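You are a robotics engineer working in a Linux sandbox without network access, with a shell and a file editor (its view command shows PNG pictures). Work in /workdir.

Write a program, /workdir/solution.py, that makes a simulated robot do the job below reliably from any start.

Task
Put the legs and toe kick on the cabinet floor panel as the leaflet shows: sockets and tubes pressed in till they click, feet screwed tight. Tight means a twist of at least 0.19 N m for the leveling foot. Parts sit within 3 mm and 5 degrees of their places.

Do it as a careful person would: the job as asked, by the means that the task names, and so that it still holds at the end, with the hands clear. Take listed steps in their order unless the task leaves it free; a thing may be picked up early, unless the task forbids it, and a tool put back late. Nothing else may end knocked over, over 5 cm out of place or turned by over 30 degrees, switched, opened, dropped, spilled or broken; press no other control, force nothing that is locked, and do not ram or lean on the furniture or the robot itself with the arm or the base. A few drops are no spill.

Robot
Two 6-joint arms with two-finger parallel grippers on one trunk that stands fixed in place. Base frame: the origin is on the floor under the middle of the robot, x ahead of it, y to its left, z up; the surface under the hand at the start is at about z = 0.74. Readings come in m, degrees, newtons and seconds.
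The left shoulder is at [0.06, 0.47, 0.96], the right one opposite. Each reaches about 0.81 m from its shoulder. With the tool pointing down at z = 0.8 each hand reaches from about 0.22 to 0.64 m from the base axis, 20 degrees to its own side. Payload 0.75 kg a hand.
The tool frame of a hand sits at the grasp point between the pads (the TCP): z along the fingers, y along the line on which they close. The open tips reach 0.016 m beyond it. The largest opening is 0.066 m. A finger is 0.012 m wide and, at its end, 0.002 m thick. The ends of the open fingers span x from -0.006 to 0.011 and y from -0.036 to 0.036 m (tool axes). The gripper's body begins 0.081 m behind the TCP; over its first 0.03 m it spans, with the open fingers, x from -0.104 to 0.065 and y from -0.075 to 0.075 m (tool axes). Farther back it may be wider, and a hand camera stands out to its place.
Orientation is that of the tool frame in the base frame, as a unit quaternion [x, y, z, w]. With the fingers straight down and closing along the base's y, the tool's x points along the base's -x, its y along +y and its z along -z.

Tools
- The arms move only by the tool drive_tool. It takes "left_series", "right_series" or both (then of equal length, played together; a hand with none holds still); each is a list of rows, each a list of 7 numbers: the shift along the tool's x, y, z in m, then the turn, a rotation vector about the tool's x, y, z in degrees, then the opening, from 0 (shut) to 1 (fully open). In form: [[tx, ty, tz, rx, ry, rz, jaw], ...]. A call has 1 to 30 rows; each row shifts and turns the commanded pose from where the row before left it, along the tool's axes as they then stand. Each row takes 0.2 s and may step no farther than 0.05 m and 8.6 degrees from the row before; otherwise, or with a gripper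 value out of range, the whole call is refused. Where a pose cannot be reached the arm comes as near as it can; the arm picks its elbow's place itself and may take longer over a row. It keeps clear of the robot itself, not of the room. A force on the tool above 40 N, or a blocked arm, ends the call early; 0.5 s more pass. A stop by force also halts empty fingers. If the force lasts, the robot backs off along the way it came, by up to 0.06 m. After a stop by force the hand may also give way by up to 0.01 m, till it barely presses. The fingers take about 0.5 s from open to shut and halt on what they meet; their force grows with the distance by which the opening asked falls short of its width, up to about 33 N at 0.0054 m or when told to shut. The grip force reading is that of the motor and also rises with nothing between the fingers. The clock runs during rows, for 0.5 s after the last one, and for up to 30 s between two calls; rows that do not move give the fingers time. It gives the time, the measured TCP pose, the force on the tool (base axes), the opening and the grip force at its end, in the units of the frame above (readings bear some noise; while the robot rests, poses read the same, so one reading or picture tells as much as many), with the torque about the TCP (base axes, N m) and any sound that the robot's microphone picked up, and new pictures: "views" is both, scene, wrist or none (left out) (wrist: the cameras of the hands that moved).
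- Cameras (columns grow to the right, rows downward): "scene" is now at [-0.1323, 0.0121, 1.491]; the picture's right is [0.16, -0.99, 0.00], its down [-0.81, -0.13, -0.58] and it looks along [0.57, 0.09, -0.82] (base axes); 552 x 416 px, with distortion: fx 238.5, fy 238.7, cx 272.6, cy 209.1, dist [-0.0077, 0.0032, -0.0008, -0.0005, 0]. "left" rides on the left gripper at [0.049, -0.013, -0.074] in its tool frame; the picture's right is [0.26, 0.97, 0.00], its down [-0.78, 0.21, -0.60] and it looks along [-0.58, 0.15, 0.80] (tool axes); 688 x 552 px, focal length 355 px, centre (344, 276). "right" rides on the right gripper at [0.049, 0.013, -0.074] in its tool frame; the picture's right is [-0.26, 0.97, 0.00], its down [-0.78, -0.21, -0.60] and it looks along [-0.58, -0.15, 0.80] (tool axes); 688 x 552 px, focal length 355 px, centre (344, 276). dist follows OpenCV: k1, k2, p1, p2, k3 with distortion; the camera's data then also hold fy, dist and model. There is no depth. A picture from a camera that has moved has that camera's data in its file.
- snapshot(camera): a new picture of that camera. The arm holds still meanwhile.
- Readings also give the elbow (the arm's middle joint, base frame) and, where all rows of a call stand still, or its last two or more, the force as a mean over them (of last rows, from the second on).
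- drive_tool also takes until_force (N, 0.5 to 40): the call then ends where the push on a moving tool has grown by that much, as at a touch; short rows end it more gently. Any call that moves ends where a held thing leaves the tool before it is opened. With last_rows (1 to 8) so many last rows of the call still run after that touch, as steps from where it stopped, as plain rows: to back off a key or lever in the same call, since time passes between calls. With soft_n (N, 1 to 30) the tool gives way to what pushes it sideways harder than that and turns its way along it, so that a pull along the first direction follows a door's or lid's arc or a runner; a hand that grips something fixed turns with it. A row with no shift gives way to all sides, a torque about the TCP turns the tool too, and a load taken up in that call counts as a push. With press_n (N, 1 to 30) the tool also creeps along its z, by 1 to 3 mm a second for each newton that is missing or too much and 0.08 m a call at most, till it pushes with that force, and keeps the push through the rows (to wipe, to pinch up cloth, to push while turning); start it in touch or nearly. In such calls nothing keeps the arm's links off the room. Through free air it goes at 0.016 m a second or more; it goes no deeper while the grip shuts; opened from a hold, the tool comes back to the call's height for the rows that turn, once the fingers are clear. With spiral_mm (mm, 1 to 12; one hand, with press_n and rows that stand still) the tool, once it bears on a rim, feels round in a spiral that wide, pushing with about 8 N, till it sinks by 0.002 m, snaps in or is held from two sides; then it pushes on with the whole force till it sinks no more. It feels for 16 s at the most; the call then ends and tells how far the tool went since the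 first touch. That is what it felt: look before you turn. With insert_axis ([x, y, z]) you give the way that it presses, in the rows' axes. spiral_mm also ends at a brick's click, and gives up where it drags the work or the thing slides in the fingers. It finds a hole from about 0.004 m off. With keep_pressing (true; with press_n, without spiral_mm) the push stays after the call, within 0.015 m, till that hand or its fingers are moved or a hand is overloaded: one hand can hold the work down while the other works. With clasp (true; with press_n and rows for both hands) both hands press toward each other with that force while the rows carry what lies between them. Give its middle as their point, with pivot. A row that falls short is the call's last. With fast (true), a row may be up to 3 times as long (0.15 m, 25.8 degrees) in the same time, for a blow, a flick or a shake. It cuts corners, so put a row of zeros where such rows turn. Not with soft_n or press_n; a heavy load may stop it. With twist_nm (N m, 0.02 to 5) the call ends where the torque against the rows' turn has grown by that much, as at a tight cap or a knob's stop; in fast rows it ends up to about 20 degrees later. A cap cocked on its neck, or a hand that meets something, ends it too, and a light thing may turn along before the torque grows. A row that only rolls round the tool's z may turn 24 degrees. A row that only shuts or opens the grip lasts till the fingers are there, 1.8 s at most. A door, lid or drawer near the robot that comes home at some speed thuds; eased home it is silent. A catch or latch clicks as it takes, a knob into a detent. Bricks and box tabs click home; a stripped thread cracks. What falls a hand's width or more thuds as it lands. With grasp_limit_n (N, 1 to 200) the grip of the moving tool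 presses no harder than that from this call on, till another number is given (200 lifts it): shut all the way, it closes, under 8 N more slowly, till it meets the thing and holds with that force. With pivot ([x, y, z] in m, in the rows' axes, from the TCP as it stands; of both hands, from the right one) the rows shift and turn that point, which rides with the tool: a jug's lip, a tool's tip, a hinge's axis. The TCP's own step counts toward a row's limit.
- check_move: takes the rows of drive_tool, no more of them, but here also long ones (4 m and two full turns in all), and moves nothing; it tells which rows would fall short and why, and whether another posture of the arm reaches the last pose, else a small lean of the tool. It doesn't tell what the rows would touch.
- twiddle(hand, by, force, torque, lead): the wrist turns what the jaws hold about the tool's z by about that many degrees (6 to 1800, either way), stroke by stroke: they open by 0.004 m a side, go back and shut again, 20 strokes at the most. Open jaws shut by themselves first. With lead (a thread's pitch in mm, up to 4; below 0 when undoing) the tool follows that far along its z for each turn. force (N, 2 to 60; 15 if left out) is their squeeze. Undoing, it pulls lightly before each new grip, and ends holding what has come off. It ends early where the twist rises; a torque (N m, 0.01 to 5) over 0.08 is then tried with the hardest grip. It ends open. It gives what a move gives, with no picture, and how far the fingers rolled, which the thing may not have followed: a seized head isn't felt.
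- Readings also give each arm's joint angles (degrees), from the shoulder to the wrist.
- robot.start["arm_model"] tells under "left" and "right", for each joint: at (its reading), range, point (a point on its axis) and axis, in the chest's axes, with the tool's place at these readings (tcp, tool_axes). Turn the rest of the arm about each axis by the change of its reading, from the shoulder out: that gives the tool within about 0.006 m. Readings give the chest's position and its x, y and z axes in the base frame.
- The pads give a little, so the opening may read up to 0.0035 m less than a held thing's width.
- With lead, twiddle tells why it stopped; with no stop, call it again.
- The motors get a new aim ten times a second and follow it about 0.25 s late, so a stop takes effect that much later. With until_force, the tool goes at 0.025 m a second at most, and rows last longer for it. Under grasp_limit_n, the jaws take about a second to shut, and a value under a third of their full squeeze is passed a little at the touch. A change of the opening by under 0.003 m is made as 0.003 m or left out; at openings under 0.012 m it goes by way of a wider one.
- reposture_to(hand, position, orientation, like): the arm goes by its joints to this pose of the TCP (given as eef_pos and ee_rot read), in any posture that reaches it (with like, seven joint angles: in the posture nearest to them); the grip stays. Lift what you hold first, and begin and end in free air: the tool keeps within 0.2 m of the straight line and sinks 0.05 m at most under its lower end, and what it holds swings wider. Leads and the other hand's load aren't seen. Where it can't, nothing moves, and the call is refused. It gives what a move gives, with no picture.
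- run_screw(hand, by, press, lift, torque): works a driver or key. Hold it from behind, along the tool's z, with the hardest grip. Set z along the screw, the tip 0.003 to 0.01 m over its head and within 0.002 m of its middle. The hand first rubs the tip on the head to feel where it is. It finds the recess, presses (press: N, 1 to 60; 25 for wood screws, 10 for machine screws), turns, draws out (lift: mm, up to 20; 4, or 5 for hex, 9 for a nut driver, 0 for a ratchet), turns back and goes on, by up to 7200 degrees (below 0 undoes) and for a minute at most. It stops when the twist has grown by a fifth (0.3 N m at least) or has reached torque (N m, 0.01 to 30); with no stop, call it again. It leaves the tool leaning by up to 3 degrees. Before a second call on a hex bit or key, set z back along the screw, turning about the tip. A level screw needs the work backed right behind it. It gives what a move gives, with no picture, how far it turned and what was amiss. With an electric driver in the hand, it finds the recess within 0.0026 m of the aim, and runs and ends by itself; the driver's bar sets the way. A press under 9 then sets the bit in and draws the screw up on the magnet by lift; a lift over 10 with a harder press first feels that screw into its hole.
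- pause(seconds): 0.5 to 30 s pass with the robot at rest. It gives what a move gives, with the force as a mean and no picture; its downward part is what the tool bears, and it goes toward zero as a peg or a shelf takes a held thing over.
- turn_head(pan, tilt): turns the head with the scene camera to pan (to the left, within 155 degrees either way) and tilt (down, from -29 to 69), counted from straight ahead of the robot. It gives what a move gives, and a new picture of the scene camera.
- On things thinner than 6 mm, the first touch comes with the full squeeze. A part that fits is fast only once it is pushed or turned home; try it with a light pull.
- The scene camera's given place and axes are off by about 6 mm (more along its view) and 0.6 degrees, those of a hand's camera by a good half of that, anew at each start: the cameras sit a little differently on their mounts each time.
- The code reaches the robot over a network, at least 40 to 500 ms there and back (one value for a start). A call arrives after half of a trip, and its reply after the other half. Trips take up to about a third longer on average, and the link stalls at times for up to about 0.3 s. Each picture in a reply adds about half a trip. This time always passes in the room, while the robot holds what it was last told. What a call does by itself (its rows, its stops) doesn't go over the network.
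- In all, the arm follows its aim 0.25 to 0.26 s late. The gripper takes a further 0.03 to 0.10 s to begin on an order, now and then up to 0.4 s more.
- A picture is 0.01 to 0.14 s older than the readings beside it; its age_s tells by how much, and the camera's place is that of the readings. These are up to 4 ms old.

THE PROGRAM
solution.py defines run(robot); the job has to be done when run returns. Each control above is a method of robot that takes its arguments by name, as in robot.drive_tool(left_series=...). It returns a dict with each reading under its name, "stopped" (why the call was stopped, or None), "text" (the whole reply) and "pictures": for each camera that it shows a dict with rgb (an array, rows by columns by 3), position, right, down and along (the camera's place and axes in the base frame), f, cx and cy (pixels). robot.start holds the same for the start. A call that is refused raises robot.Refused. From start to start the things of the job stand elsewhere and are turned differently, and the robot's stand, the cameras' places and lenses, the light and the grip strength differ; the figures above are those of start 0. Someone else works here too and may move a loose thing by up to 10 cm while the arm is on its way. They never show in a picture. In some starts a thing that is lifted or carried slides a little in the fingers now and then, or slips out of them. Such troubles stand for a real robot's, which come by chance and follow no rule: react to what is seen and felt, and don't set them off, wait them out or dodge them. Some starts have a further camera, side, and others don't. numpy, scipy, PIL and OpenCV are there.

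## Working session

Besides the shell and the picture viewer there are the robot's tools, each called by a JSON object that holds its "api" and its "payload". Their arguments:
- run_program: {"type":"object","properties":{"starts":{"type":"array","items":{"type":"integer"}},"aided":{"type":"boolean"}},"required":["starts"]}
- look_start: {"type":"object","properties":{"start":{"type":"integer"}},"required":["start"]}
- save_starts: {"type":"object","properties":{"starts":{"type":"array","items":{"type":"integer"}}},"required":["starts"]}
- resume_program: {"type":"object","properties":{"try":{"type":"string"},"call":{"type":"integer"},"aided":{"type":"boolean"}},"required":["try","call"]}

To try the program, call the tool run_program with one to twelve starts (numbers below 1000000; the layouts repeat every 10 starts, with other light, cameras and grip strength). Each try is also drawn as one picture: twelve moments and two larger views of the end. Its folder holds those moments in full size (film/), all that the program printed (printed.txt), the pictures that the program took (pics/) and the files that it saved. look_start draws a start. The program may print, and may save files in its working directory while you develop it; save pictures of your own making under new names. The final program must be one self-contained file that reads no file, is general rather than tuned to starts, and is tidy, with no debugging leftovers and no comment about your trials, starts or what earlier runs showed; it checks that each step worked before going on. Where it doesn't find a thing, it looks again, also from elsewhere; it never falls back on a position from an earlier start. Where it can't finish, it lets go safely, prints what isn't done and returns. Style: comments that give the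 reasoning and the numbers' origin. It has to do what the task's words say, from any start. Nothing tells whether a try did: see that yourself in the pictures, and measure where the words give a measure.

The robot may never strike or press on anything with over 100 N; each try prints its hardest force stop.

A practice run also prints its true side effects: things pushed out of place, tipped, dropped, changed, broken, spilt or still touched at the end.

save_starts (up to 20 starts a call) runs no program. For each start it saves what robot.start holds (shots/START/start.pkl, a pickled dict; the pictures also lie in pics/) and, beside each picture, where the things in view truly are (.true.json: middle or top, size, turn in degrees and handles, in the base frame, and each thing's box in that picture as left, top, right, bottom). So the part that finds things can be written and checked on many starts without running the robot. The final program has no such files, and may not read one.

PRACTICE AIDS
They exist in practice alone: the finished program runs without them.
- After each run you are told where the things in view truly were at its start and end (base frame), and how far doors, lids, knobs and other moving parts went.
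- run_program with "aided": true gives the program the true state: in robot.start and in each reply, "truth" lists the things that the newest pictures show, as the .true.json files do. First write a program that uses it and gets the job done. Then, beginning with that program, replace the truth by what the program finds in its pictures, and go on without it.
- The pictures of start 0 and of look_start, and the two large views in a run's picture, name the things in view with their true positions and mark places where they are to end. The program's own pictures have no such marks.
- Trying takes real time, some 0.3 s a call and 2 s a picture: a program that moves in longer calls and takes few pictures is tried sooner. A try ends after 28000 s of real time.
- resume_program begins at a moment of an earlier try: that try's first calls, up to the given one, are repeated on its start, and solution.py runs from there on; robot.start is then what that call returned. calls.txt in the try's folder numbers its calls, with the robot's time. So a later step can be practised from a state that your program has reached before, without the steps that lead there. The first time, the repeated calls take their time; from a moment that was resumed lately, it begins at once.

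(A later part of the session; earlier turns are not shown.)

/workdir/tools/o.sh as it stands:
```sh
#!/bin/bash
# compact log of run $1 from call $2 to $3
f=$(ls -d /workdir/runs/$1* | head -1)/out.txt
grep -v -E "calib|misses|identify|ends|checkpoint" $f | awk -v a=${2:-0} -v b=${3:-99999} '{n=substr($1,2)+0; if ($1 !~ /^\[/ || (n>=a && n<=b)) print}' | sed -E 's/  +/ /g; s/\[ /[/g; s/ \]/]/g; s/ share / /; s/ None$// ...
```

{"api": "run_program", "payload": {"starts": [20,21,22,23,24,25,26,27,28,29], "aided": true}}

```text
start 20: the program ran to its end; ended at 766 s after 453 calls; force stops 0; side effects: plinth clip is still touched; picture: runs/023_start20/film.png
truly, at the start (base frame, m): cabinet floor panel middle [0.362, 0.261, 0.749], turned -87.0 degrees; toe kick clip middle [0.56, 0.536, 0.757], turned 7.0 degrees; toe kick clip middle [0.522, 0.625, 0.757], turned 150.0 degrees; toe kick board middle [0.54, 0.238, 0.789], turned -92.0 degrees; leg socket middle [0.41, 0.617, 0.759], turned 141.0 degrees; leg tube middle [0.46, -0.125, 0.755], turned 24.0 degrees; leveling foot middle [0.285, -0.077, 0.757], turned -24.0 degrees; leg socket middle [0.479, 0.515, 0.759], turned -111.0 degrees; leg tube middle [0.378, -0.063, 0.755], turned 160.0 degrees; leveling foot middle [0.295, -0.194, 0.757], turned -67.0 degrees; leg socket middle [0.295, 0.515, 0.759], turned -70.0 degrees; leg tube middle [0.618, 0.068, 0.755], turned -102.0 degrees; leveling foot middle [0.67, 0.21, 0.757], turned 82.0 degrees; leg socket middle [0.299, 0.673, 0.759], turned -129.0 degrees; leg tube middle [0.628, -0.092, 0.755], turned 179.0 degrees; leveling foot middle [0.283, 0.008, 0.757], turned -122.0 degrees
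truly, at the end (base frame, m): cabinet floor panel middle [0.359, 0.263, 0.749], turned -88.0 degrees; toe kick clip middle [0.563, 0.535, 0.826], turned 7.0 degrees; toe kick clip middle [0.288, 0.127, 0.803], turned -88.0 degrees; toe kick board middle [0.372, 0.698, 0.789], turned 120.0 degrees; leg socket middle [0.445, 0.131, 0.767], turned 92.0 degrees; leg tube middle [0.445, 0.13, 0.806], turned 137.0 degrees; leveling foot middle [0.285, -0.077, 0.757], turned -24.0 degrees; leg socket middle [0.297, 0.126, 0.767], turned -178.0 degrees; leg tube middle [0.436, 0.401, 0.806], turned -148.0 degrees; leveling foot middle [0.295, -0.194, 0.757], turned -67.0 degrees; leg socket middle [0.288, 0.396, 0.766], turned -88.0 degrees; leg tube middle [0.297, 0.127, 0.806], turned -43.0 degrees; leveling foot middle [0.67, 0.21, 0.757], turned 82.0 degrees; leg socket middle [0.436, 0.401, 0.767], turned -178.0 degrees; leg tube middle [0.288, 0.396, 0.806], turned -133.0 degrees; leveling foot middle [0.283, 0.008, 0.757], turned -122.0 degrees
While fitting the clip at the front right: the left arm has no free way
While fitting the clip at the front right: the left arm has no free way
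While fitting the clip at the front right: the left arm has no free way
While fitting the clip at the front left: the left arm has no free way
While fitting the clip at the front left: the left arm has no free way
While fitting the clip at the front left: the left arm has no free way
CRASH s no free way

During handling of the above exception, another exception occurred:

Traceback (most recent call last):
  File "solution.py", line 2333, in run
    try: _run(_Logged(robot))
         ~~~~^^^^^^^^^^^^^^^^
  File "solution.py", line 2220, in run
    job.work()
    ~~~~~~~~^^
  File "solution.py", line 2201, in work
    trace("TROUBLE", trouble)
    ~~~~~^^^^^^^^^^^^^^^^^^^^
  File "solution.py", line 2264, in trace
    if _TR[0]>=MAX_TROUBLE: raise RuntimeError('too many troubles')
                            ^^^^^^^^^^^^^^^^^^^^^^^^^^^^^^^^^^^^^^^
RuntimeError: too many troubles

start 21: the program ran to its end; ended at 1963 s after 1100 calls; force stops 0; side effects: none; picture: runs/023_start21/film.png
truly, at the start (base frame, m): cabinet floor panel middle [0.425, 0.2, 0.749], turned -90.0 degrees; toe kick clip middle [0.309, 0.465, 0.757], turned -108.0 degrees; toe kick clip middle [0.41, 0.454, 0.757], turned -57.0 degrees; toe kick board middle [0.642, 0.173, 0.789], turned -100.0 degrees; leg socket middle [0.445, 0.597, 0.759], turned 78.0 degrees; leg tube middle [0.324, -0.242, 0.755], turned -22.0 degrees; leveling foot middle [0.537, -0.167, 0.757], turned -157.0 degrees; leg socket middle [0.296, 0.552, 0.759], turned -86.0 degrees; leg tube middle [0.335, -0.078, 0.755], turned 76.0 degrees; leveling foot middle [0.407, -0.239, 0.757], turned 152.0 degrees; leg socket middle [0.56, 0.485, 0.759], turned 61.0 degrees; leg tube middle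 [0.425, -0.141, 0.755], turned -96.0 degrees; leveling foot middle [0.533, -0.077, 0.757], turned 31.0 degrees; leg socket middle [0.325, 0.688, 0.759], turned 153.0 degrees; leg tube middle [0.57, -0.279, 0.755], turned -113.0 degrees; leveling foot middle [0.639, -0.138, 0.757], turned -89.0 degrees
truly, at the end (base frame, m): cabinet floor panel middle [0.422, 0.199, 0.749], turned -90.0 degrees; toe kick clip middle [0.348, 0.065, 0.803], turned -90.0 degrees; toe kick board middle [0.315, 0.2, 0.807], turned -90.0 degrees; leg tube middle [0.357, 0.335, 0.806], turned -154.0 degrees; leveling foot middle [0.504, 0.064, 0.845], turned 144.0 degrees; leg tube middle [0.505, 0.334, 0.806], turned -150.0 degrees; leveling foot middle [0.505, 0.334, 0.845], turned -147.0 degrees; leg socket middle [0.504, 0.064, 0.766], turned 0.0 degrees; leg tube middle [0.504, 0.064, 0.806], turned 121.0 degrees; leveling foot middle [0.356, 0.065, 0.845], turned 46.0 degrees; leg socket middle [0.505, 0.334, 0.766], turned 90.0 degrees; leg tube middle [0.356, 0.065, 0.806], turned -165.0 degrees; leveling foot middle [0.357, 0.335, 0.845], turned 46.0 degrees
While fitting the board: no hand can get there
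While fitting the board: no hand can get there
While fitting the board: no hand can get there
While fitting the board: no hand can get there
While fitting the board: no hand can get there
While fitting the board: no hand can get there
CRASH can get there

During handling of the above exception, another exception occurred:

Traceback (most recent call last):
  File "solution.py", line 2333, in run
    try: _run(_Logged(robot))
         ~~~~^^^^^^^^^^^^^^^^
  File "solution.py", line 2220, in run
    job.work()
    ~~~~~~~~^^
  File "solution.py", line 2201, in work
    trace("TROUBLE", trouble)
    ~~~~~^^^^^^^^^^^^^^^^^^^^
  File "solution.py", line 2264, in trace
    if _TR[0]>=MAX_TROUBLE: raise RuntimeError('too many troubles')
                            ^^^^^^^^^^^^^^^^^^^^^^^^^^^^^^^^^^^^^^^
RuntimeError: too many troubles

start 22: the program ran to its end; ended at 2002 s after 1130 calls; force stops 1, the hardest at 40 N; side effects: none; picture: runs/023_start22/film.png
truly, at the start (base frame, m): cabinet floor panel middle [0.416, 0.133, 0.749], turned -92.0 degrees; toe kick clip middle [0.385, 0.479, 0.757], turned -2.0 degrees; toe kick clip middle [0.434, 0.601, 0.757], turned -79.0 degrees; toe kick board middle [0.613, 0.223, 0.789], turned -84.0 degrees; leg socket middle [0.322, 0.388, 0.759], turned -13.0 degrees; leg tube middle [0.675, -0.247, 0.755], turned -21.0 degrees; leveling foot middle [0.412, -0.125, 0.757], turned -76.0 degrees; leg socket middle [0.299, 0.483, 0.759], turned 61.0 degrees; leg tube middle [0.599, -0.349, 0.755], turned -107.0 degrees; leveling foot middle [0.634, -0.142, 0.757], turned 113.0 degrees; leg socket middle [0.477, 0.469, 0.759], turned 83.0 degrees; leg tube middle [0.636, -0.047, 0.755], turned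 -104.0 degrees; leveling foot middle [0.545, -0.162, 0.757], turned -128.0 degrees; leg socket middle [0.561, 0.485, 0.759], turned 168.0 degrees; leg tube middle [0.467, -0.268, 0.755], turned 58.0 degrees; leveling foot middle [0.311, -0.202, 0.757], turned -27.0 degrees
truly, at the end (base frame, m): cabinet floor panel middle [0.41, 0.128, 0.749], turned -93.0 degrees; toe kick clip middle [0.329, -0.002, 0.803], turned -93.0 degrees; toe kick board middle [0.302, 0.135, 0.807], turned -93.0 degrees; leg tube middle [0.337, -0.003, 0.806], turned 71.0 degrees; leveling foot middle [0.498, 0.259, 0.845], turned -19.0 degrees; leg tube middle [0.485, -0.011, 0.806], turned 177.0 degrees; leveling foot middle [0.351, 0.267, 0.845], turned 155.0 degrees; leg socket middle [0.499, 0.259, 0.767], turned 87.0 degrees; leg tube middle [0.351, 0.267, 0.806], turned -163.0 degrees; leveling foot middle [0.485, -0.011, 0.845], turned -136.0 degrees; leg socket middle [0.485, -0.011, 0.766], turned 177.0 degrees; leg tube middle [0.499, 0.259, 0.806], turned -139.0 degrees; leveling foot middle [0.337, -0.003, 0.845], turned -30.0 degrees
The legs and the toe kick are on.

start 23: the program ran to its end; ended at 1700 s after 964 calls; force stops 1, the hardest at 40 N; side effects: plinth foot is still touched; plinth foot does not stay where it was left; picture: runs/023_start23/film.png
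truly, at the start (base frame, m): cabinet floor panel middle [0.406, 0.228, 0.749], turned -91.0 degrees; toe kick clip middle [0.587, 0.629, 0.757], turned -155.0 degrees; toe kick clip middle [0.587, 0.463, 0.757], turned -3.0 degrees; toe kick board middle [0.636, 0.148, 0.789], turned -98.0 degrees; leg socket middle [0.333, 0.523, 0.759], turned -90.0 degrees; leg tube middle [0.387, -0.009, 0.755], turned 85.0 degrees; leveling foot middle [0.534, -0.025, 0.757], turned 161.0 degrees; leg socket middle [0.293, 0.652, 0.759], turned -78.0 degrees; leg tube middle [0.312, -0.285, 0.755], turned 59.0 degrees; leveling foot middle [0.352, -0.11, 0.757], turned -99.0 degrees; leg socket middle [0.429, 0.504, 0.759], turned -153.0 degrees; leg tube middle [0.466, -0.126, 0.755], turned -178.0 degrees; leveling foot middle [0.623, -0.119, 0.757], turned -153.0 degrees; leg socket middle [0.42, 0.593, 0.759], turned -107.0 degrees; leg tube middle [0.445, -0.251, 0.755], turned 69.0 degrees; leveling foot middle [0.614, -0.238, 0.757], turned 110.0 degrees
truly, at the end (base frame, m): cabinet floor panel middle [0.416, 0.214, 0.749], turned -89.0 degrees; toe kick clip middle [0.34, 0.347, 0.803], turned -83.0 degrees; toe kick clip middle [0.345, 0.079, 0.803], turned -89.0 degrees; toe kick board middle [0.636, 0.148, 0.789], turned -98.0 degrees; leg socket middle [0.347, 0.348, 0.766], turned -89.0 degrees; leg tube middle [0.347, 0.348, 0.806], turned -133.0 degrees; leveling foot middle [0.534, -0.025, 0.757], turned 161.0 degrees; leg socket middle [0.353, 0.078, 0.766], turned -179.0 degrees; leg tube middle [0.501, 0.081, 0.806], turned 167.0 degrees; leveling foot middle [0.501, 0.081, 0.845], turned -82.0 degrees; leg socket middle [0.495, 0.351, 0.767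], turned -179.0 degrees; leg tube middle [0.353, 0.078, 0.806], turned -163.0 degrees; leveling foot middle [0.623, -0.119, 0.757], turned -153.0 degrees; leg socket middle [0.501, 0.081, 0.766], turned -179.0 degrees; leg tube middle [0.495, 0.351, 0.806], turned -165.0 degrees; leveling foot middle [0.502, 0.081, 0.891], turned 140.0 degrees
While fitting the foot at the rear right: the foot can't be seen from above
While fitting the foot at the rear right: the foot at the rear right is not in its place
While fitting the foot at the rear right: stopped in row 4 (left hand): the force on the tool passed its limit at 40 N (the readings are from after the stop); the commanded pose is now the measured one
While fitting the foot at the rear right: the foot does not go in
While fitting the foot at the rear right: the foot does not go in
While fitting the foot at the rear right: the panel is not where it was
CRASH  where it was

During handling of the above exception, another exception occurred:

Traceback (most recent call last):
  File "solution.py", line 2333, in run
    try: _run(_Logged(robot))
         ~~~~^^^^^^^^^^^^^^^^
  File "solution.py", line 2220, in run
    job.work()
    ~~~~~~~~^^
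  File "solution.py", line 2201, in work
    trace("TROUBLE", trouble)
    ~~~~~^^^^^^^^^^^^^^^^^^^^
  File "solution.py", line 2264, in trace
    if _TR[0]>=MAX_TROUBLE: raise RuntimeError('too many troubles')
                            ^^^^^^^^^^^^^^^^^^^^^^^^^^^^^^^^^^^^^^^
RuntimeError: too many troubles

start 24: the program ran to its end; ended at 2312 s after 1157 calls; force stops 0; side effects: none; picture: runs/023_start24/film.png
truly, at the start (base frame, m): cabinet floor panel middle [0.419, 0.224, 0.749], turned -91.0 degrees; toe kick clip middle [0.584, 0.487, 0.757], turned 70.0 degrees; toe kick clip middle [0.476, 0.654, 0.757], turned -71.0 degrees; toe kick board middle [0.659, 0.174, 0.789], turned 88.0 degrees; leg socket middle [0.294, 0.499, 0.759], turned 173.0 degrees; leg tube middle [0.317, -0.077, 0.755], turned 1.0 degrees; leveling foot middle [0.438, -0.028, 0.757], turned 90.0 degrees; leg socket middle [0.385, 0.468, 0.759], turned 170.0 degrees; leg tube middle [0.567, -0.157, 0.755], turned 52.0 degrees; leveling foot middle [0.375, -0.191, 0.757], turned -173.0 degrees; leg socket middle [0.492, 0.5, 0.759], turned 173.0 degrees; leg tube middle [0.398, -0.106, 0.755], turned 71.0 degrees; leveling foot middle [0.574, -0.244, 0.757], turned -3.0 degrees; leg socket middle [0.367, 0.686, 0.759], turned 164.0 degrees; leg tube middle [0.391, -0.293, 0.755], turned -84.0 degrees; leveling foot middle [0.673, -0.181, 0.757], turned 78.0 degrees
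truly, at the end (base frame, m): cabinet floor panel middle [0.427, 0.216, 0.749], turned -89.0 degrees; toe kick clip middle [0.349, 0.35, 0.803], turned -89.0 degrees; toe kick clip middle [0.366, 0.107, 0.816], turned -100.0 degrees; toe kick board middle [0.659, 0.174, 0.789], turned 88.0 degrees; leg socket middle [0.358, 0.349, 0.766], turned -179.0 degrees; leg tube middle [0.513, 0.084, 0.806], turned 167.0 degrees; leveling foot middle [0.513, 0.085, 0.846], turned 90.0 degrees; leg socket middle [0.506, 0.353, 0.767], turned -179.0 degrees; leg tube middle [0.358, 0.349, 0.806], turned -134.0 degrees; leveling foot middle [0.505, 0.353, 0.845], turned -142.0 degrees; leg socket middle [0.513, 0.083, 0.767], turned 91.0 degrees; leg tube middle [0.506, 0.353, 0.806], turned -89.0 degrees; leveling foot middle [0.384, 0.117, 0.854], turned 8.0 degrees; leg socket middle [0.365, 0.093, 0.781], turned 74.0 degrees; leg tube middle [0.374, 0.105, 0.817], turned 175.0 degrees; leveling foot middle [0.539, -0.022, 0.759], turned -86.0 degrees
While fitting the foot at the front right: the foot can't be seen from above
While fitting the foot at the front right: the foot at the front right is not in its place
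While fitting the foot at the front right: the foot has slid too far in the fingers
While fitting the foot at the front right: the panel is not where it was
While fitting the foot at the front right: the foot at the front right is not in its place
While fitting the foot at the front right: no foot is to be found
CRASH s to be found

During handling of the above exception, another exception occurred:

Traceback (most recent call last):
  File "solution.py", line 2333, in run
    try: _run(_Logged(robot))
         ~~~~^^^^^^^^^^^^^^^^
  File "solution.py", line 2220, in run
    job.work()
    ~~~~~~~~^^
  File "solution.py", line 2201, in work
    trace("TROUBLE", trouble)
    ~~~~~^^^^^^^^^^^^^^^^^^^^
  File "solution.py", line 2264, in trace
    if _TR[0]>=MAX_TROUBLE: raise RuntimeError('too many troubles')
                            ^^^^^^^^^^^^^^^^^^^^^^^^^^^^^^^^^^^^^^^
RuntimeError: too many troubles

start 25: the program ran to its end; ended at 2462 s after 1169 calls; force stops 0; side effects: none; picture: runs/023_start25/film.png
truly, at the start (base frame, m): cabinet floor panel middle [0.425, 0.1, 0.749], turned -90.0 degrees; toe kick clip middle [0.679, 0.095, 0.757], turned 115.0 degrees; toe kick clip middle [0.505, 0.495, 0.757], turned -78.0 degrees; toe kick board middle [0.601, 0.1, 0.789], turned -90.0 degrees; leg socket middle [0.406, 0.459, 0.759], turned -68.0 degrees; leg tube middle [0.462, -0.247, 0.755], turned -152.0 degrees; leveling foot middle [0.553, -0.201, 0.757], turned -149.0 degrees; leg socket middle [0.328, 0.37, 0.759], turned -160.0 degrees; leg tube middle [0.351, -0.124, 0.755], turned 80.0 degrees; leveling foot middle [0.656, -0.146, 0.757], turned -42.0 degrees; leg socket middle [0.393, 0.608, 0.759], turned 96.0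 degrees; leg tube middle [0.355, -0.179, 0.755], turned -111.0 degrees; leveling foot middle [0.331, -0.25, 0.757], turned -71.0 degrees; leg socket middle [0.538, 0.415, 0.759], turned 1.0 degrees; leg tube middle [0.351, -0.337, 0.755], turned 103.0 degrees; leveling foot middle [0.513, -0.375, 0.757], turned 39.0 degrees
truly, at the end (base frame, m): cabinet floor panel middle [0.423, 0.1, 0.749], turned -90.0 degrees; toe kick clip middle [0.349, -0.035, 0.803], turned -89.0 degrees; toe kick board middle [0.315, 0.1, 0.807], turned -90.0 degrees; leg socket middle [0.505, 0.235, 0.766], turned -90.0 degrees; leg tube middle [0.505, 0.235, 0.806], turned -135.0 degrees; leveling foot middle [0.505, -0.035, 0.845], turned -172.0 degrees; leg tube middle [0.505, -0.035, 0.806], turned -179.0 degrees; leveling foot middle [0.357, 0.235, 0.845], turned -13.0 degrees; leg tube middle [0.357, 0.235, 0.806], turned 120.0 degrees; leveling foot middle [0.357, -0.035, 0.845], turned -73.0 degrees; leg socket middle [0.505, -0.035, 0.766], turned 0.0 degrees; leg tube middle [0.357, -0.035, 0.806], turned -135.0 degrees; leveling foot middle [0.505, 0.235, 0.845], turned 83.0 degrees
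While fitting the socket at the rear right: the socket is not where it was
The legs and the toe kick are on.

start 26: the program ran to its end; ended at 1370 s after 795 calls; force stops 0; side effects: none; picture: runs/023_start26/film.png
truly, at the start (base frame, m): cabinet floor panel middle [0.421, 0.151, 0.749], turned -90.0 degrees; toe kick clip middle [0.557, 0.438, 0.757], turned -74.0 degrees; toe kick clip middle [0.505, 0.579, 0.757], turned 149.0 degrees; toe kick board middle [0.651, 0.098, 0.789], turned 105.0 degrees; leg socket middle [0.333, 0.639, 0.759], turned -50.0 degrees; leg tube middle [0.53, -0.3, 0.755], turned -68.0 degrees; leveling foot middle [0.519, -0.093, 0.757], turned 87.0 degrees; leg socket middle [0.314, 0.436, 0.759], turned -130.0 degrees; leg tube middle [0.38, -0.198, 0.755], turned 87.0 degrees; leveling foot middle [0.405, -0.103, 0.757], turned 130.0 degrees; leg socket middle [0.443, 0.417, 0.759], turned -61.0 degrees; leg tube middle [0.333, -0.282, 0.755], turned 124.0 degrees; leveling foot middle [0.579, -0.177, 0.757], turned 161.0 degrees; leg socket middle [0.413, 0.535, 0.759], turned -50.0 degrees; leg tube middle [0.409, -0.282, 0.755], turned -41.0 degrees; leveling foot middle [0.48, -0.218, 0.757], turned -121.0 degrees
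truly, at the end (base frame, m): cabinet floor panel middle [0.429, 0.156, 0.749], turned -93.0 degrees; toe kick clip middle [0.362, 0.295, 0.803], turned -94.0 degrees; toe kick clip middle [0.346, 0.027, 0.803], turned -95.0 degrees; toe kick board middle [0.651, 0.098, 0.789], turned 105.0 degrees; leg socket middle [0.519, 0.289, 0.771], turned -93.0 degrees; leg tube middle [0.52, 0.296, 0.81], turned 151.0 degrees; leveling foot middle [0.519, -0.093, 0.757], turned 87.0 degrees; leg socket middle [0.371, 0.295, 0.766], turned 177.0 degrees; leg tube middle [0.502, 0.017, 0.806], turned 177.0 degrees; leveling foot middle [0.52, 0.302, 0.849], turned 112.0 degrees; leg socket middle [0.503, 0.017, 0.767], turned -3.0 degrees; leg tube middle [0.355, 0.025, 0.806], turned 41.0 degrees; leveling foot middle [0.501, 0.017, 0.846], turned -158.0 degrees; leg socket middle [0.355, 0.025, 0.766], turned -93.0 degrees; leg tube middle [0.371, 0.295, 0.806], turned -168.0 degrees; leveling foot middle [0.48, -0.218, 0.757], turned -121.0 degrees
While fitting the tube at the rear right: the panel is not where it was
While fitting the foot at the rear left: the foot can't be seen from above
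While fitting the foot at the rear left: the left arm has no free way
While fitting the foot at the rear left: the left arm has no free way
While fitting the foot at the rear left: the left arm has no free way
While fitting the foot at the rear left: the left arm has no free way
CRASH s no free way

During handling of the above exception, another exception occurred:

Traceback (most recent call last):
  File "solution.py", line 2333, in run
    try: _run(_Logged(robot))
         ~~~~^^^^^^^^^^^^^^^^
  File "solution.py", line 2220, in run
    job.work()
    ~~~~~~~~^^
  File "solution.py", line 2201, in work
    trace("TROUBLE", trouble)
    ~~~~~^^^^^^^^^^^^^^^^^^^^
  File "solution.py", line 2264, in trace
    if _TR[0]>=MAX_TROUBLE: raise RuntimeError('too many troubles')
                            ^^^^^^^^^^^^^^^^^^^^^^^^^^^^^^^^^^^^^^^
RuntimeError: too many troubles

start 27: the program ran to its end; ended at 181 s after 66 calls; force stops 0; side effects: plinth socket is still touched; picture: runs/023_start27/film.png
truly, at the start (base frame, m): cabinet floor panel middle [0.425, 0.2, 0.749], turned -90.0 degrees; toe kick clip middle [0.61, 0.52, 0.757], turned 58.0 degrees; toe kick clip middle [0.516, 0.547, 0.757], turned 170.0 degrees; toe kick board middle [0.691, 0.175, 0.789], turned -88.0 degrees; leg socket middle [0.329, 0.517, 0.759], turned -111.0 degrees; leg tube middle [0.389, -0.041, 0.755], turned 137.0 degrees; leveling foot middle [0.5, -0.036, 0.757], turned 89.0 degrees; leg socket middle [0.419, 0.536, 0.759], turned 160.0 degrees; leg tube middle [0.521, -0.127, 0.755], turned 158.0 degrees; leveling foot middle [0.366, -0.238, 0.757], turned -143.0 degrees; leg socket middle [0.658, 0.601, 0.759], turned 92.0 degrees; leg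 tube middle [0.62, 0.054, 0.755], turned -120.0 degrees; leveling foot middle [0.493, -0.291, 0.757], turned -84.0 degrees; leg socket middle [0.455, 0.656, 0.759], turned 33.0 degrees; leg tube middle [0.334, -0.148, 0.755], turned 131.0 degrees; leveling foot middle [0.669, -0.175, 0.757], turned 119.0 degrees
truly, at the end (base frame, m): cabinet floor panel middle [0.425, 0.2, 0.749], turned -90.0 degrees; toe kick clip middle [0.61, 0.52, 0.757], turned 58.0 degrees; toe kick clip middle [0.516, 0.547, 0.757], turned 170.0 degrees; toe kick board middle [0.691, 0.175, 0.789], turned -88.0 degrees; leg socket middle [0.329, 0.517, 0.759], turned -111.0 degrees; leg tube middle [0.389, -0.041, 0.755], turned 137.0 degrees; leveling foot middle [0.5, -0.036, 0.757], turned 89.0 degrees; leg socket middle [0.419, 0.536, 0.759], turned 160.0 degrees; leg tube middle [0.521, -0.127, 0.755], turned 158.0 degrees; leveling foot middle [0.366, -0.238, 0.757], turned -143.0 degrees; leg socket middle [0.659, 0.602, 0.803], turned 94.0 degrees; leg tube middle [0.62, 0.054, 0.755], turned -120.0 degrees; leveling foot middle [0.493, -0.291, 0.757], turned -84.0 degrees; leg socket middle [0.455, 0.656, 0.759], turned 33.0 degrees; leg tube middle [0.334, -0.148, 0.755], turned 131.0 degrees; leveling foot middle [0.669, -0.175, 0.757], turned 119.0 degrees
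While fitting the socket at the rear right: the left arm has no free way
While fitting the socket at the rear right: the left arm has no free way
While fitting the socket at the rear right: the left arm has no free way
While fitting the socket at the rear right: the left arm has no free way
While fitting the socket at the rear right: the left arm has no free way
While fitting the socket at the rear right: the left arm has no free way
CRASH s no free way

During handling of the above exception, another exception occurred:

Traceback (most recent call last):
  File "solution.py", line 2333, in run
    try: _run(_Logged(robot))
         ~~~~^^^^^^^^^^^^^^^^
  File "solution.py", line 2220, in run
    job.work()
    ~~~~~~~~^^
  File "solution.py", line 2201, in work
    trace("TROUBLE", trouble)
    ~~~~~^^^^^^^^^^^^^^^^^^^^
  File "solution.py", line 2264, in trace
    if _TR[0]>=MAX_TROUBLE: raise RuntimeError('too many troubles')
                            ^^^^^^^^^^^^^^^^^^^^^^^^^^^^^^^^^^^^^^^
RuntimeError: too many troubles

start 28: the program ran to its end; ended at 854 s after 525 calls; force stops 18, the hardest at 46 N; side effects: none; picture: runs/023_start28/film.png
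truly, at the start (base frame, m): cabinet floor panel middle [0.356, 0.166, 0.749], turned -92.0 degrees; toe kick clip middle [0.516, 0.488, 0.757], turned 120.0 degrees; toe kick clip middle [0.254, 0.49, 0.757], turned 86.0 degrees; toe kick board middle [0.54, 0.154, 0.789], turned -89.0 degrees; leg socket middle [0.312, 0.412, 0.759], turned -110.0 degrees; leg tube middle [0.576, -0.173, 0.755], turned -143.0 degrees; leveling foot middle [0.459, -0.167, 0.757], turned -66.0 degrees; leg socket middle [0.359, 0.526, 0.759], turned 109.0 degrees; leg tube middle [0.449, -0.072, 0.755], turned -107.0 degrees; leveling foot middle [0.285, -0.135, 0.757], turned 11.0 degrees; leg socket middle [0.407, 0.412, 0.759], turned 111.0 degrees; leg tube middle [0.664, 0.066, 0.755], turned 133.0 degrees; leveling foot middle [0.3, -0.298, 0.757], turned -117.0 degrees; leg socket middle [0.487, 0.572, 0.759], turned 107.0 degrees; leg tube middle [0.515, -0.268, 0.755], turned 96.0 degrees; leveling foot middle [0.51, -0.34, 0.757], turned 158.0 degrees
truly, at the end (base frame, m): cabinet floor panel middle [0.355, 0.164, 0.749], turned -93.0 degrees; toe kick clip middle [0.516, 0.488, 0.757], turned 120.0 degrees; toe kick clip middle [0.254, 0.49, 0.757], turned 86.0 degrees; toe kick board middle [0.54, 0.154, 0.789], turned -89.0 degrees; leg socket middle [0.312, 0.412, 0.759], turned -110.0 degrees; leg tube middle [0.576, -0.173, 0.755], turned -143.0 degrees; leveling foot middle [0.459, -0.167, 0.757], turned -66.0 degrees; leg socket middle [0.359, 0.526, 0.759], turned 109.0 degrees; leg tube middle [0.449, -0.072, 0.755], turned -107.0 degrees; leveling foot middle [0.285, -0.135, 0.757], turned 11.0 degrees; leg socket middle [0.443, 0.295, 0.766], turned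 87.0 degrees; leg tube middle [0.664, 0.066, 0.755], turned 133.0 degrees; leveling foot middle [0.3, -0.298, 0.757], turned -117.0 degrees; leg socket middle [0.431, 0.025, 0.767], turned 87.0 degrees; leg tube middle [0.515, -0.268, 0.755], turned 96.0 degrees; leveling foot middle [0.51, -0.34, 0.757], turned 158.0 degrees
Not done: the socket at the rear left, the socket at the front right, the socket at the front left, the tube at the rear right, the tube at the rear left, the tube at the front right, the tube at the front left, the clip at the front right, the clip at the front left, the foot at the rear right, the foot at the rear left, the foot at the front right, the foot at the front left, the board

start 29: the program ran to its end; ended at 1510 s after 914 calls; force stops 0; side effects: none; picture: runs/023_start29/film.png
truly, at the start (base frame, m): cabinet floor panel middle [0.357, 0.359, 0.749], turned -89.0 degrees; toe kick clip middle [0.568, 0.667, 0.757], turned 0.0 degrees; toe kick clip middle [0.373, 0.682, 0.757], turned -22.0 degrees; toe kick board middle [0.53, 0.251, 0.789], turned -90.0 degrees; leg socket middle [0.469, 0.697, 0.759], turned -83.0 degrees; leg tube middle [0.324, 0.039, 0.755], turned 46.0 degrees; leveling foot middle [0.445, -0.067, 0.757], turned 15.0 degrees; leg socket middle [0.257, 0.727, 0.759], turned -57.0 degrees; leg tube middle [0.669, 0.045, 0.755], turned 80.0 degrees; leveling foot middle [0.627, 0.126, 0.757], turned 165.0 degrees; leg socket middle [0.433, 0.799, 0.759], turned 70.0 degrees; leg tube middle [0.576, -0.033, 0.755], turned -91.0 degrees; leveling foot middle [0.644, 0.329, 0.757], turned -57.0 degrees; leg socket middle [0.483, 0.615, 0.759], turned 85.0 degrees; leg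 tube middle [0.43, 0.107, 0.755], turned -101.0 degrees; leveling foot middle [0.56, -0.136, 0.757], turned 1.0 degrees
truly, at the end (base frame, m): cabinet floor panel middle [0.349, 0.36, 0.749], turned -88.0 degrees; toe kick clip middle [0.277, 0.224, 0.803], turned -88.0 degrees; toe kick board middle [0.559, 0.377, 0.789], turned -90.0 degrees; leg socket middle [0.427, 0.497, 0.767], turned -88.0 degrees; leg tube middle [0.426, 0.497, 0.806], turned 169.0 degrees; leveling foot middle [0.286, 0.223, 0.845], turned -157.0 degrees; leveling foot middle [0.434, 0.227, 0.845], turned -164.0 degrees; leg socket middle [0.434, 0.227, 0.766], turned 2.0 degrees; leg tube middle [0.286, 0.223, 0.806], turned -150.0 degrees; leveling foot middle [0.426, 0.497, 0.846], turned -27.0 degrees; leg socket middle [0.286, 0.223, 0.766], turned 2.0 degrees; leg tube middle [0.434, 0.227, 0.806], turned 152.0 degrees
While fitting the board: no hand can get there
While fitting the board: no hand can get there
While fitting the board: no hand can get there
While fitting the board: no hand can get there
While fitting the board: no hand can get there
While fitting the board: no hand can get there
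CRASH can get there

During handling of the above exception, another exception occurred:

Traceback (most recent call last):
  File "solution.py", line 2333, in run
    try: _run(_Logged(robot))
         ~~~~^^^^^^^^^^^^^^^^
  File "solution.py", line 2220, in run
    job.work()
    ~~~~~~~~^^
  File "solution.py", line 2201, in work
    trace("TROUBLE", trouble)
    ~~~~~^^^^^^^^^^^^^^^^^^^^
  File "solution.py", line 2264, in trace
    if _TR[0]>=MAX_TROUBLE: raise RuntimeError('too many troubles')
                            ^^^^^^^^^^^^^^^^^^^^^^^^^^^^^^^^^^^^^^^
RuntimeError: too many troubles
```

```bash
cd /workdir; sort -k2 -n /tmp/mem.log | tail -1
for s in 20 21 22 23 24 25 26 27 28 29; do tail -1 runs/023_start$s/out.txt; done; echo; tools/o.sh 023_start27 | head -20; echo; tools/o.sh 023_start20 | grep -E "==|TROUB|DONE" | tail -16
```

```text
21:35:02 3098 886 2.91 20
[453 766s] real 1152 cpu 74
[1100 1963s] real 3228 cpu 83
[1130 2002s] real 3361 cpu 89
[964 1700s] real 3065 cpu 145
[1157 2311s] real 3780 cpu 194
[1169 2462s] real 4023 cpu 139
[795 1370s] real 2393 cpu 66
[66 181s] real 234 cpu 31
[525 854s] real 1168 cpu 42
[914 1510s] real 2579 cpu 83

[3 11s] panel [(272, 1.0), (30, 0.47)]
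[3 11s] board [(51, 0.81), (61, 0.99)]
[35 107s] panel [(31, 0.48), (271, 1.0)]
[35 107s] board [(59, 0.98)]
[56 160s] == the socket at the rear right left 2.6 True 0.0 tilts 20.0 20.0
[59 170s] take socket 0.76 n 164 [2.5 2.2 -2.6 -0. 0.1 -0.1]
[62 176s] at grasp [-2.7 0.1 -0.4 0.1 -0.6 0.] [3.9 1.1 8.6]
[63 177s] gripped 0.0401 [-0.8 0.1 5.9]
[65 178s] held socket 0.80 n 219 [-0. -0. 1.4 0.1 0.3 1.9]
[65 178s] TROUBLE the left arm has no free way
[66 181s] TROUBLE the left arm has no free way
[66 181s] Traceback (most recent call last):
 File "solution.py", line 2188, in work
 self.clear_off(arm)
 ~~~~~~~~~~~~~~^^^^^
 File "solution.py", line 1729, in clear_off
 self.set_down(arm, place)
 ~~~~~~~~~~~~~^^^^^^^^^^^^
 File "solution.py", line 1701, in set_down
 self.bring(arm, place, 0.03)

[293 530s] DONE the tube at the front left
[293 530s] == the clip at the front right left 1.7 True 0.0 tilts 0.0 0.0
[293 530s] TROUBLE the left arm has no free way
[297 537s] == make way board left 8.1 0 [388. 688. 740. -0. -0. -150.]
[313 556s] == the clip at the front right left 1.7 True 0.0 tilts 0.0 0.0
[321 567s] TROUBLE the left arm has no free way
[327 575s] TROUBLE the left arm has no free way
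[379 657s] == make way board left 7.4 0 [388. 688. 740. -0. -0. -150.]
[395 680s] == the clip at the front right left 1.8 True 0.0 tilts 0.0 0.0
[419 716s] == the clip at the front right left 0.0 True 0.0 tilts 1.0 0.0
[444 748s] DONE the clip at the front right
[444 748s] == the clip at the front left left 12.5 False 0.0 tilts 50.0 50.0
[451 760s] TROUBLE the left arm has no free way
[453 766s] TROUBLE the left arm has no free way
 trace("TROUBLE", trouble)
 if _TR[0]>=MAX_TROUBLE: raise RuntimeError('too many troubles')
```

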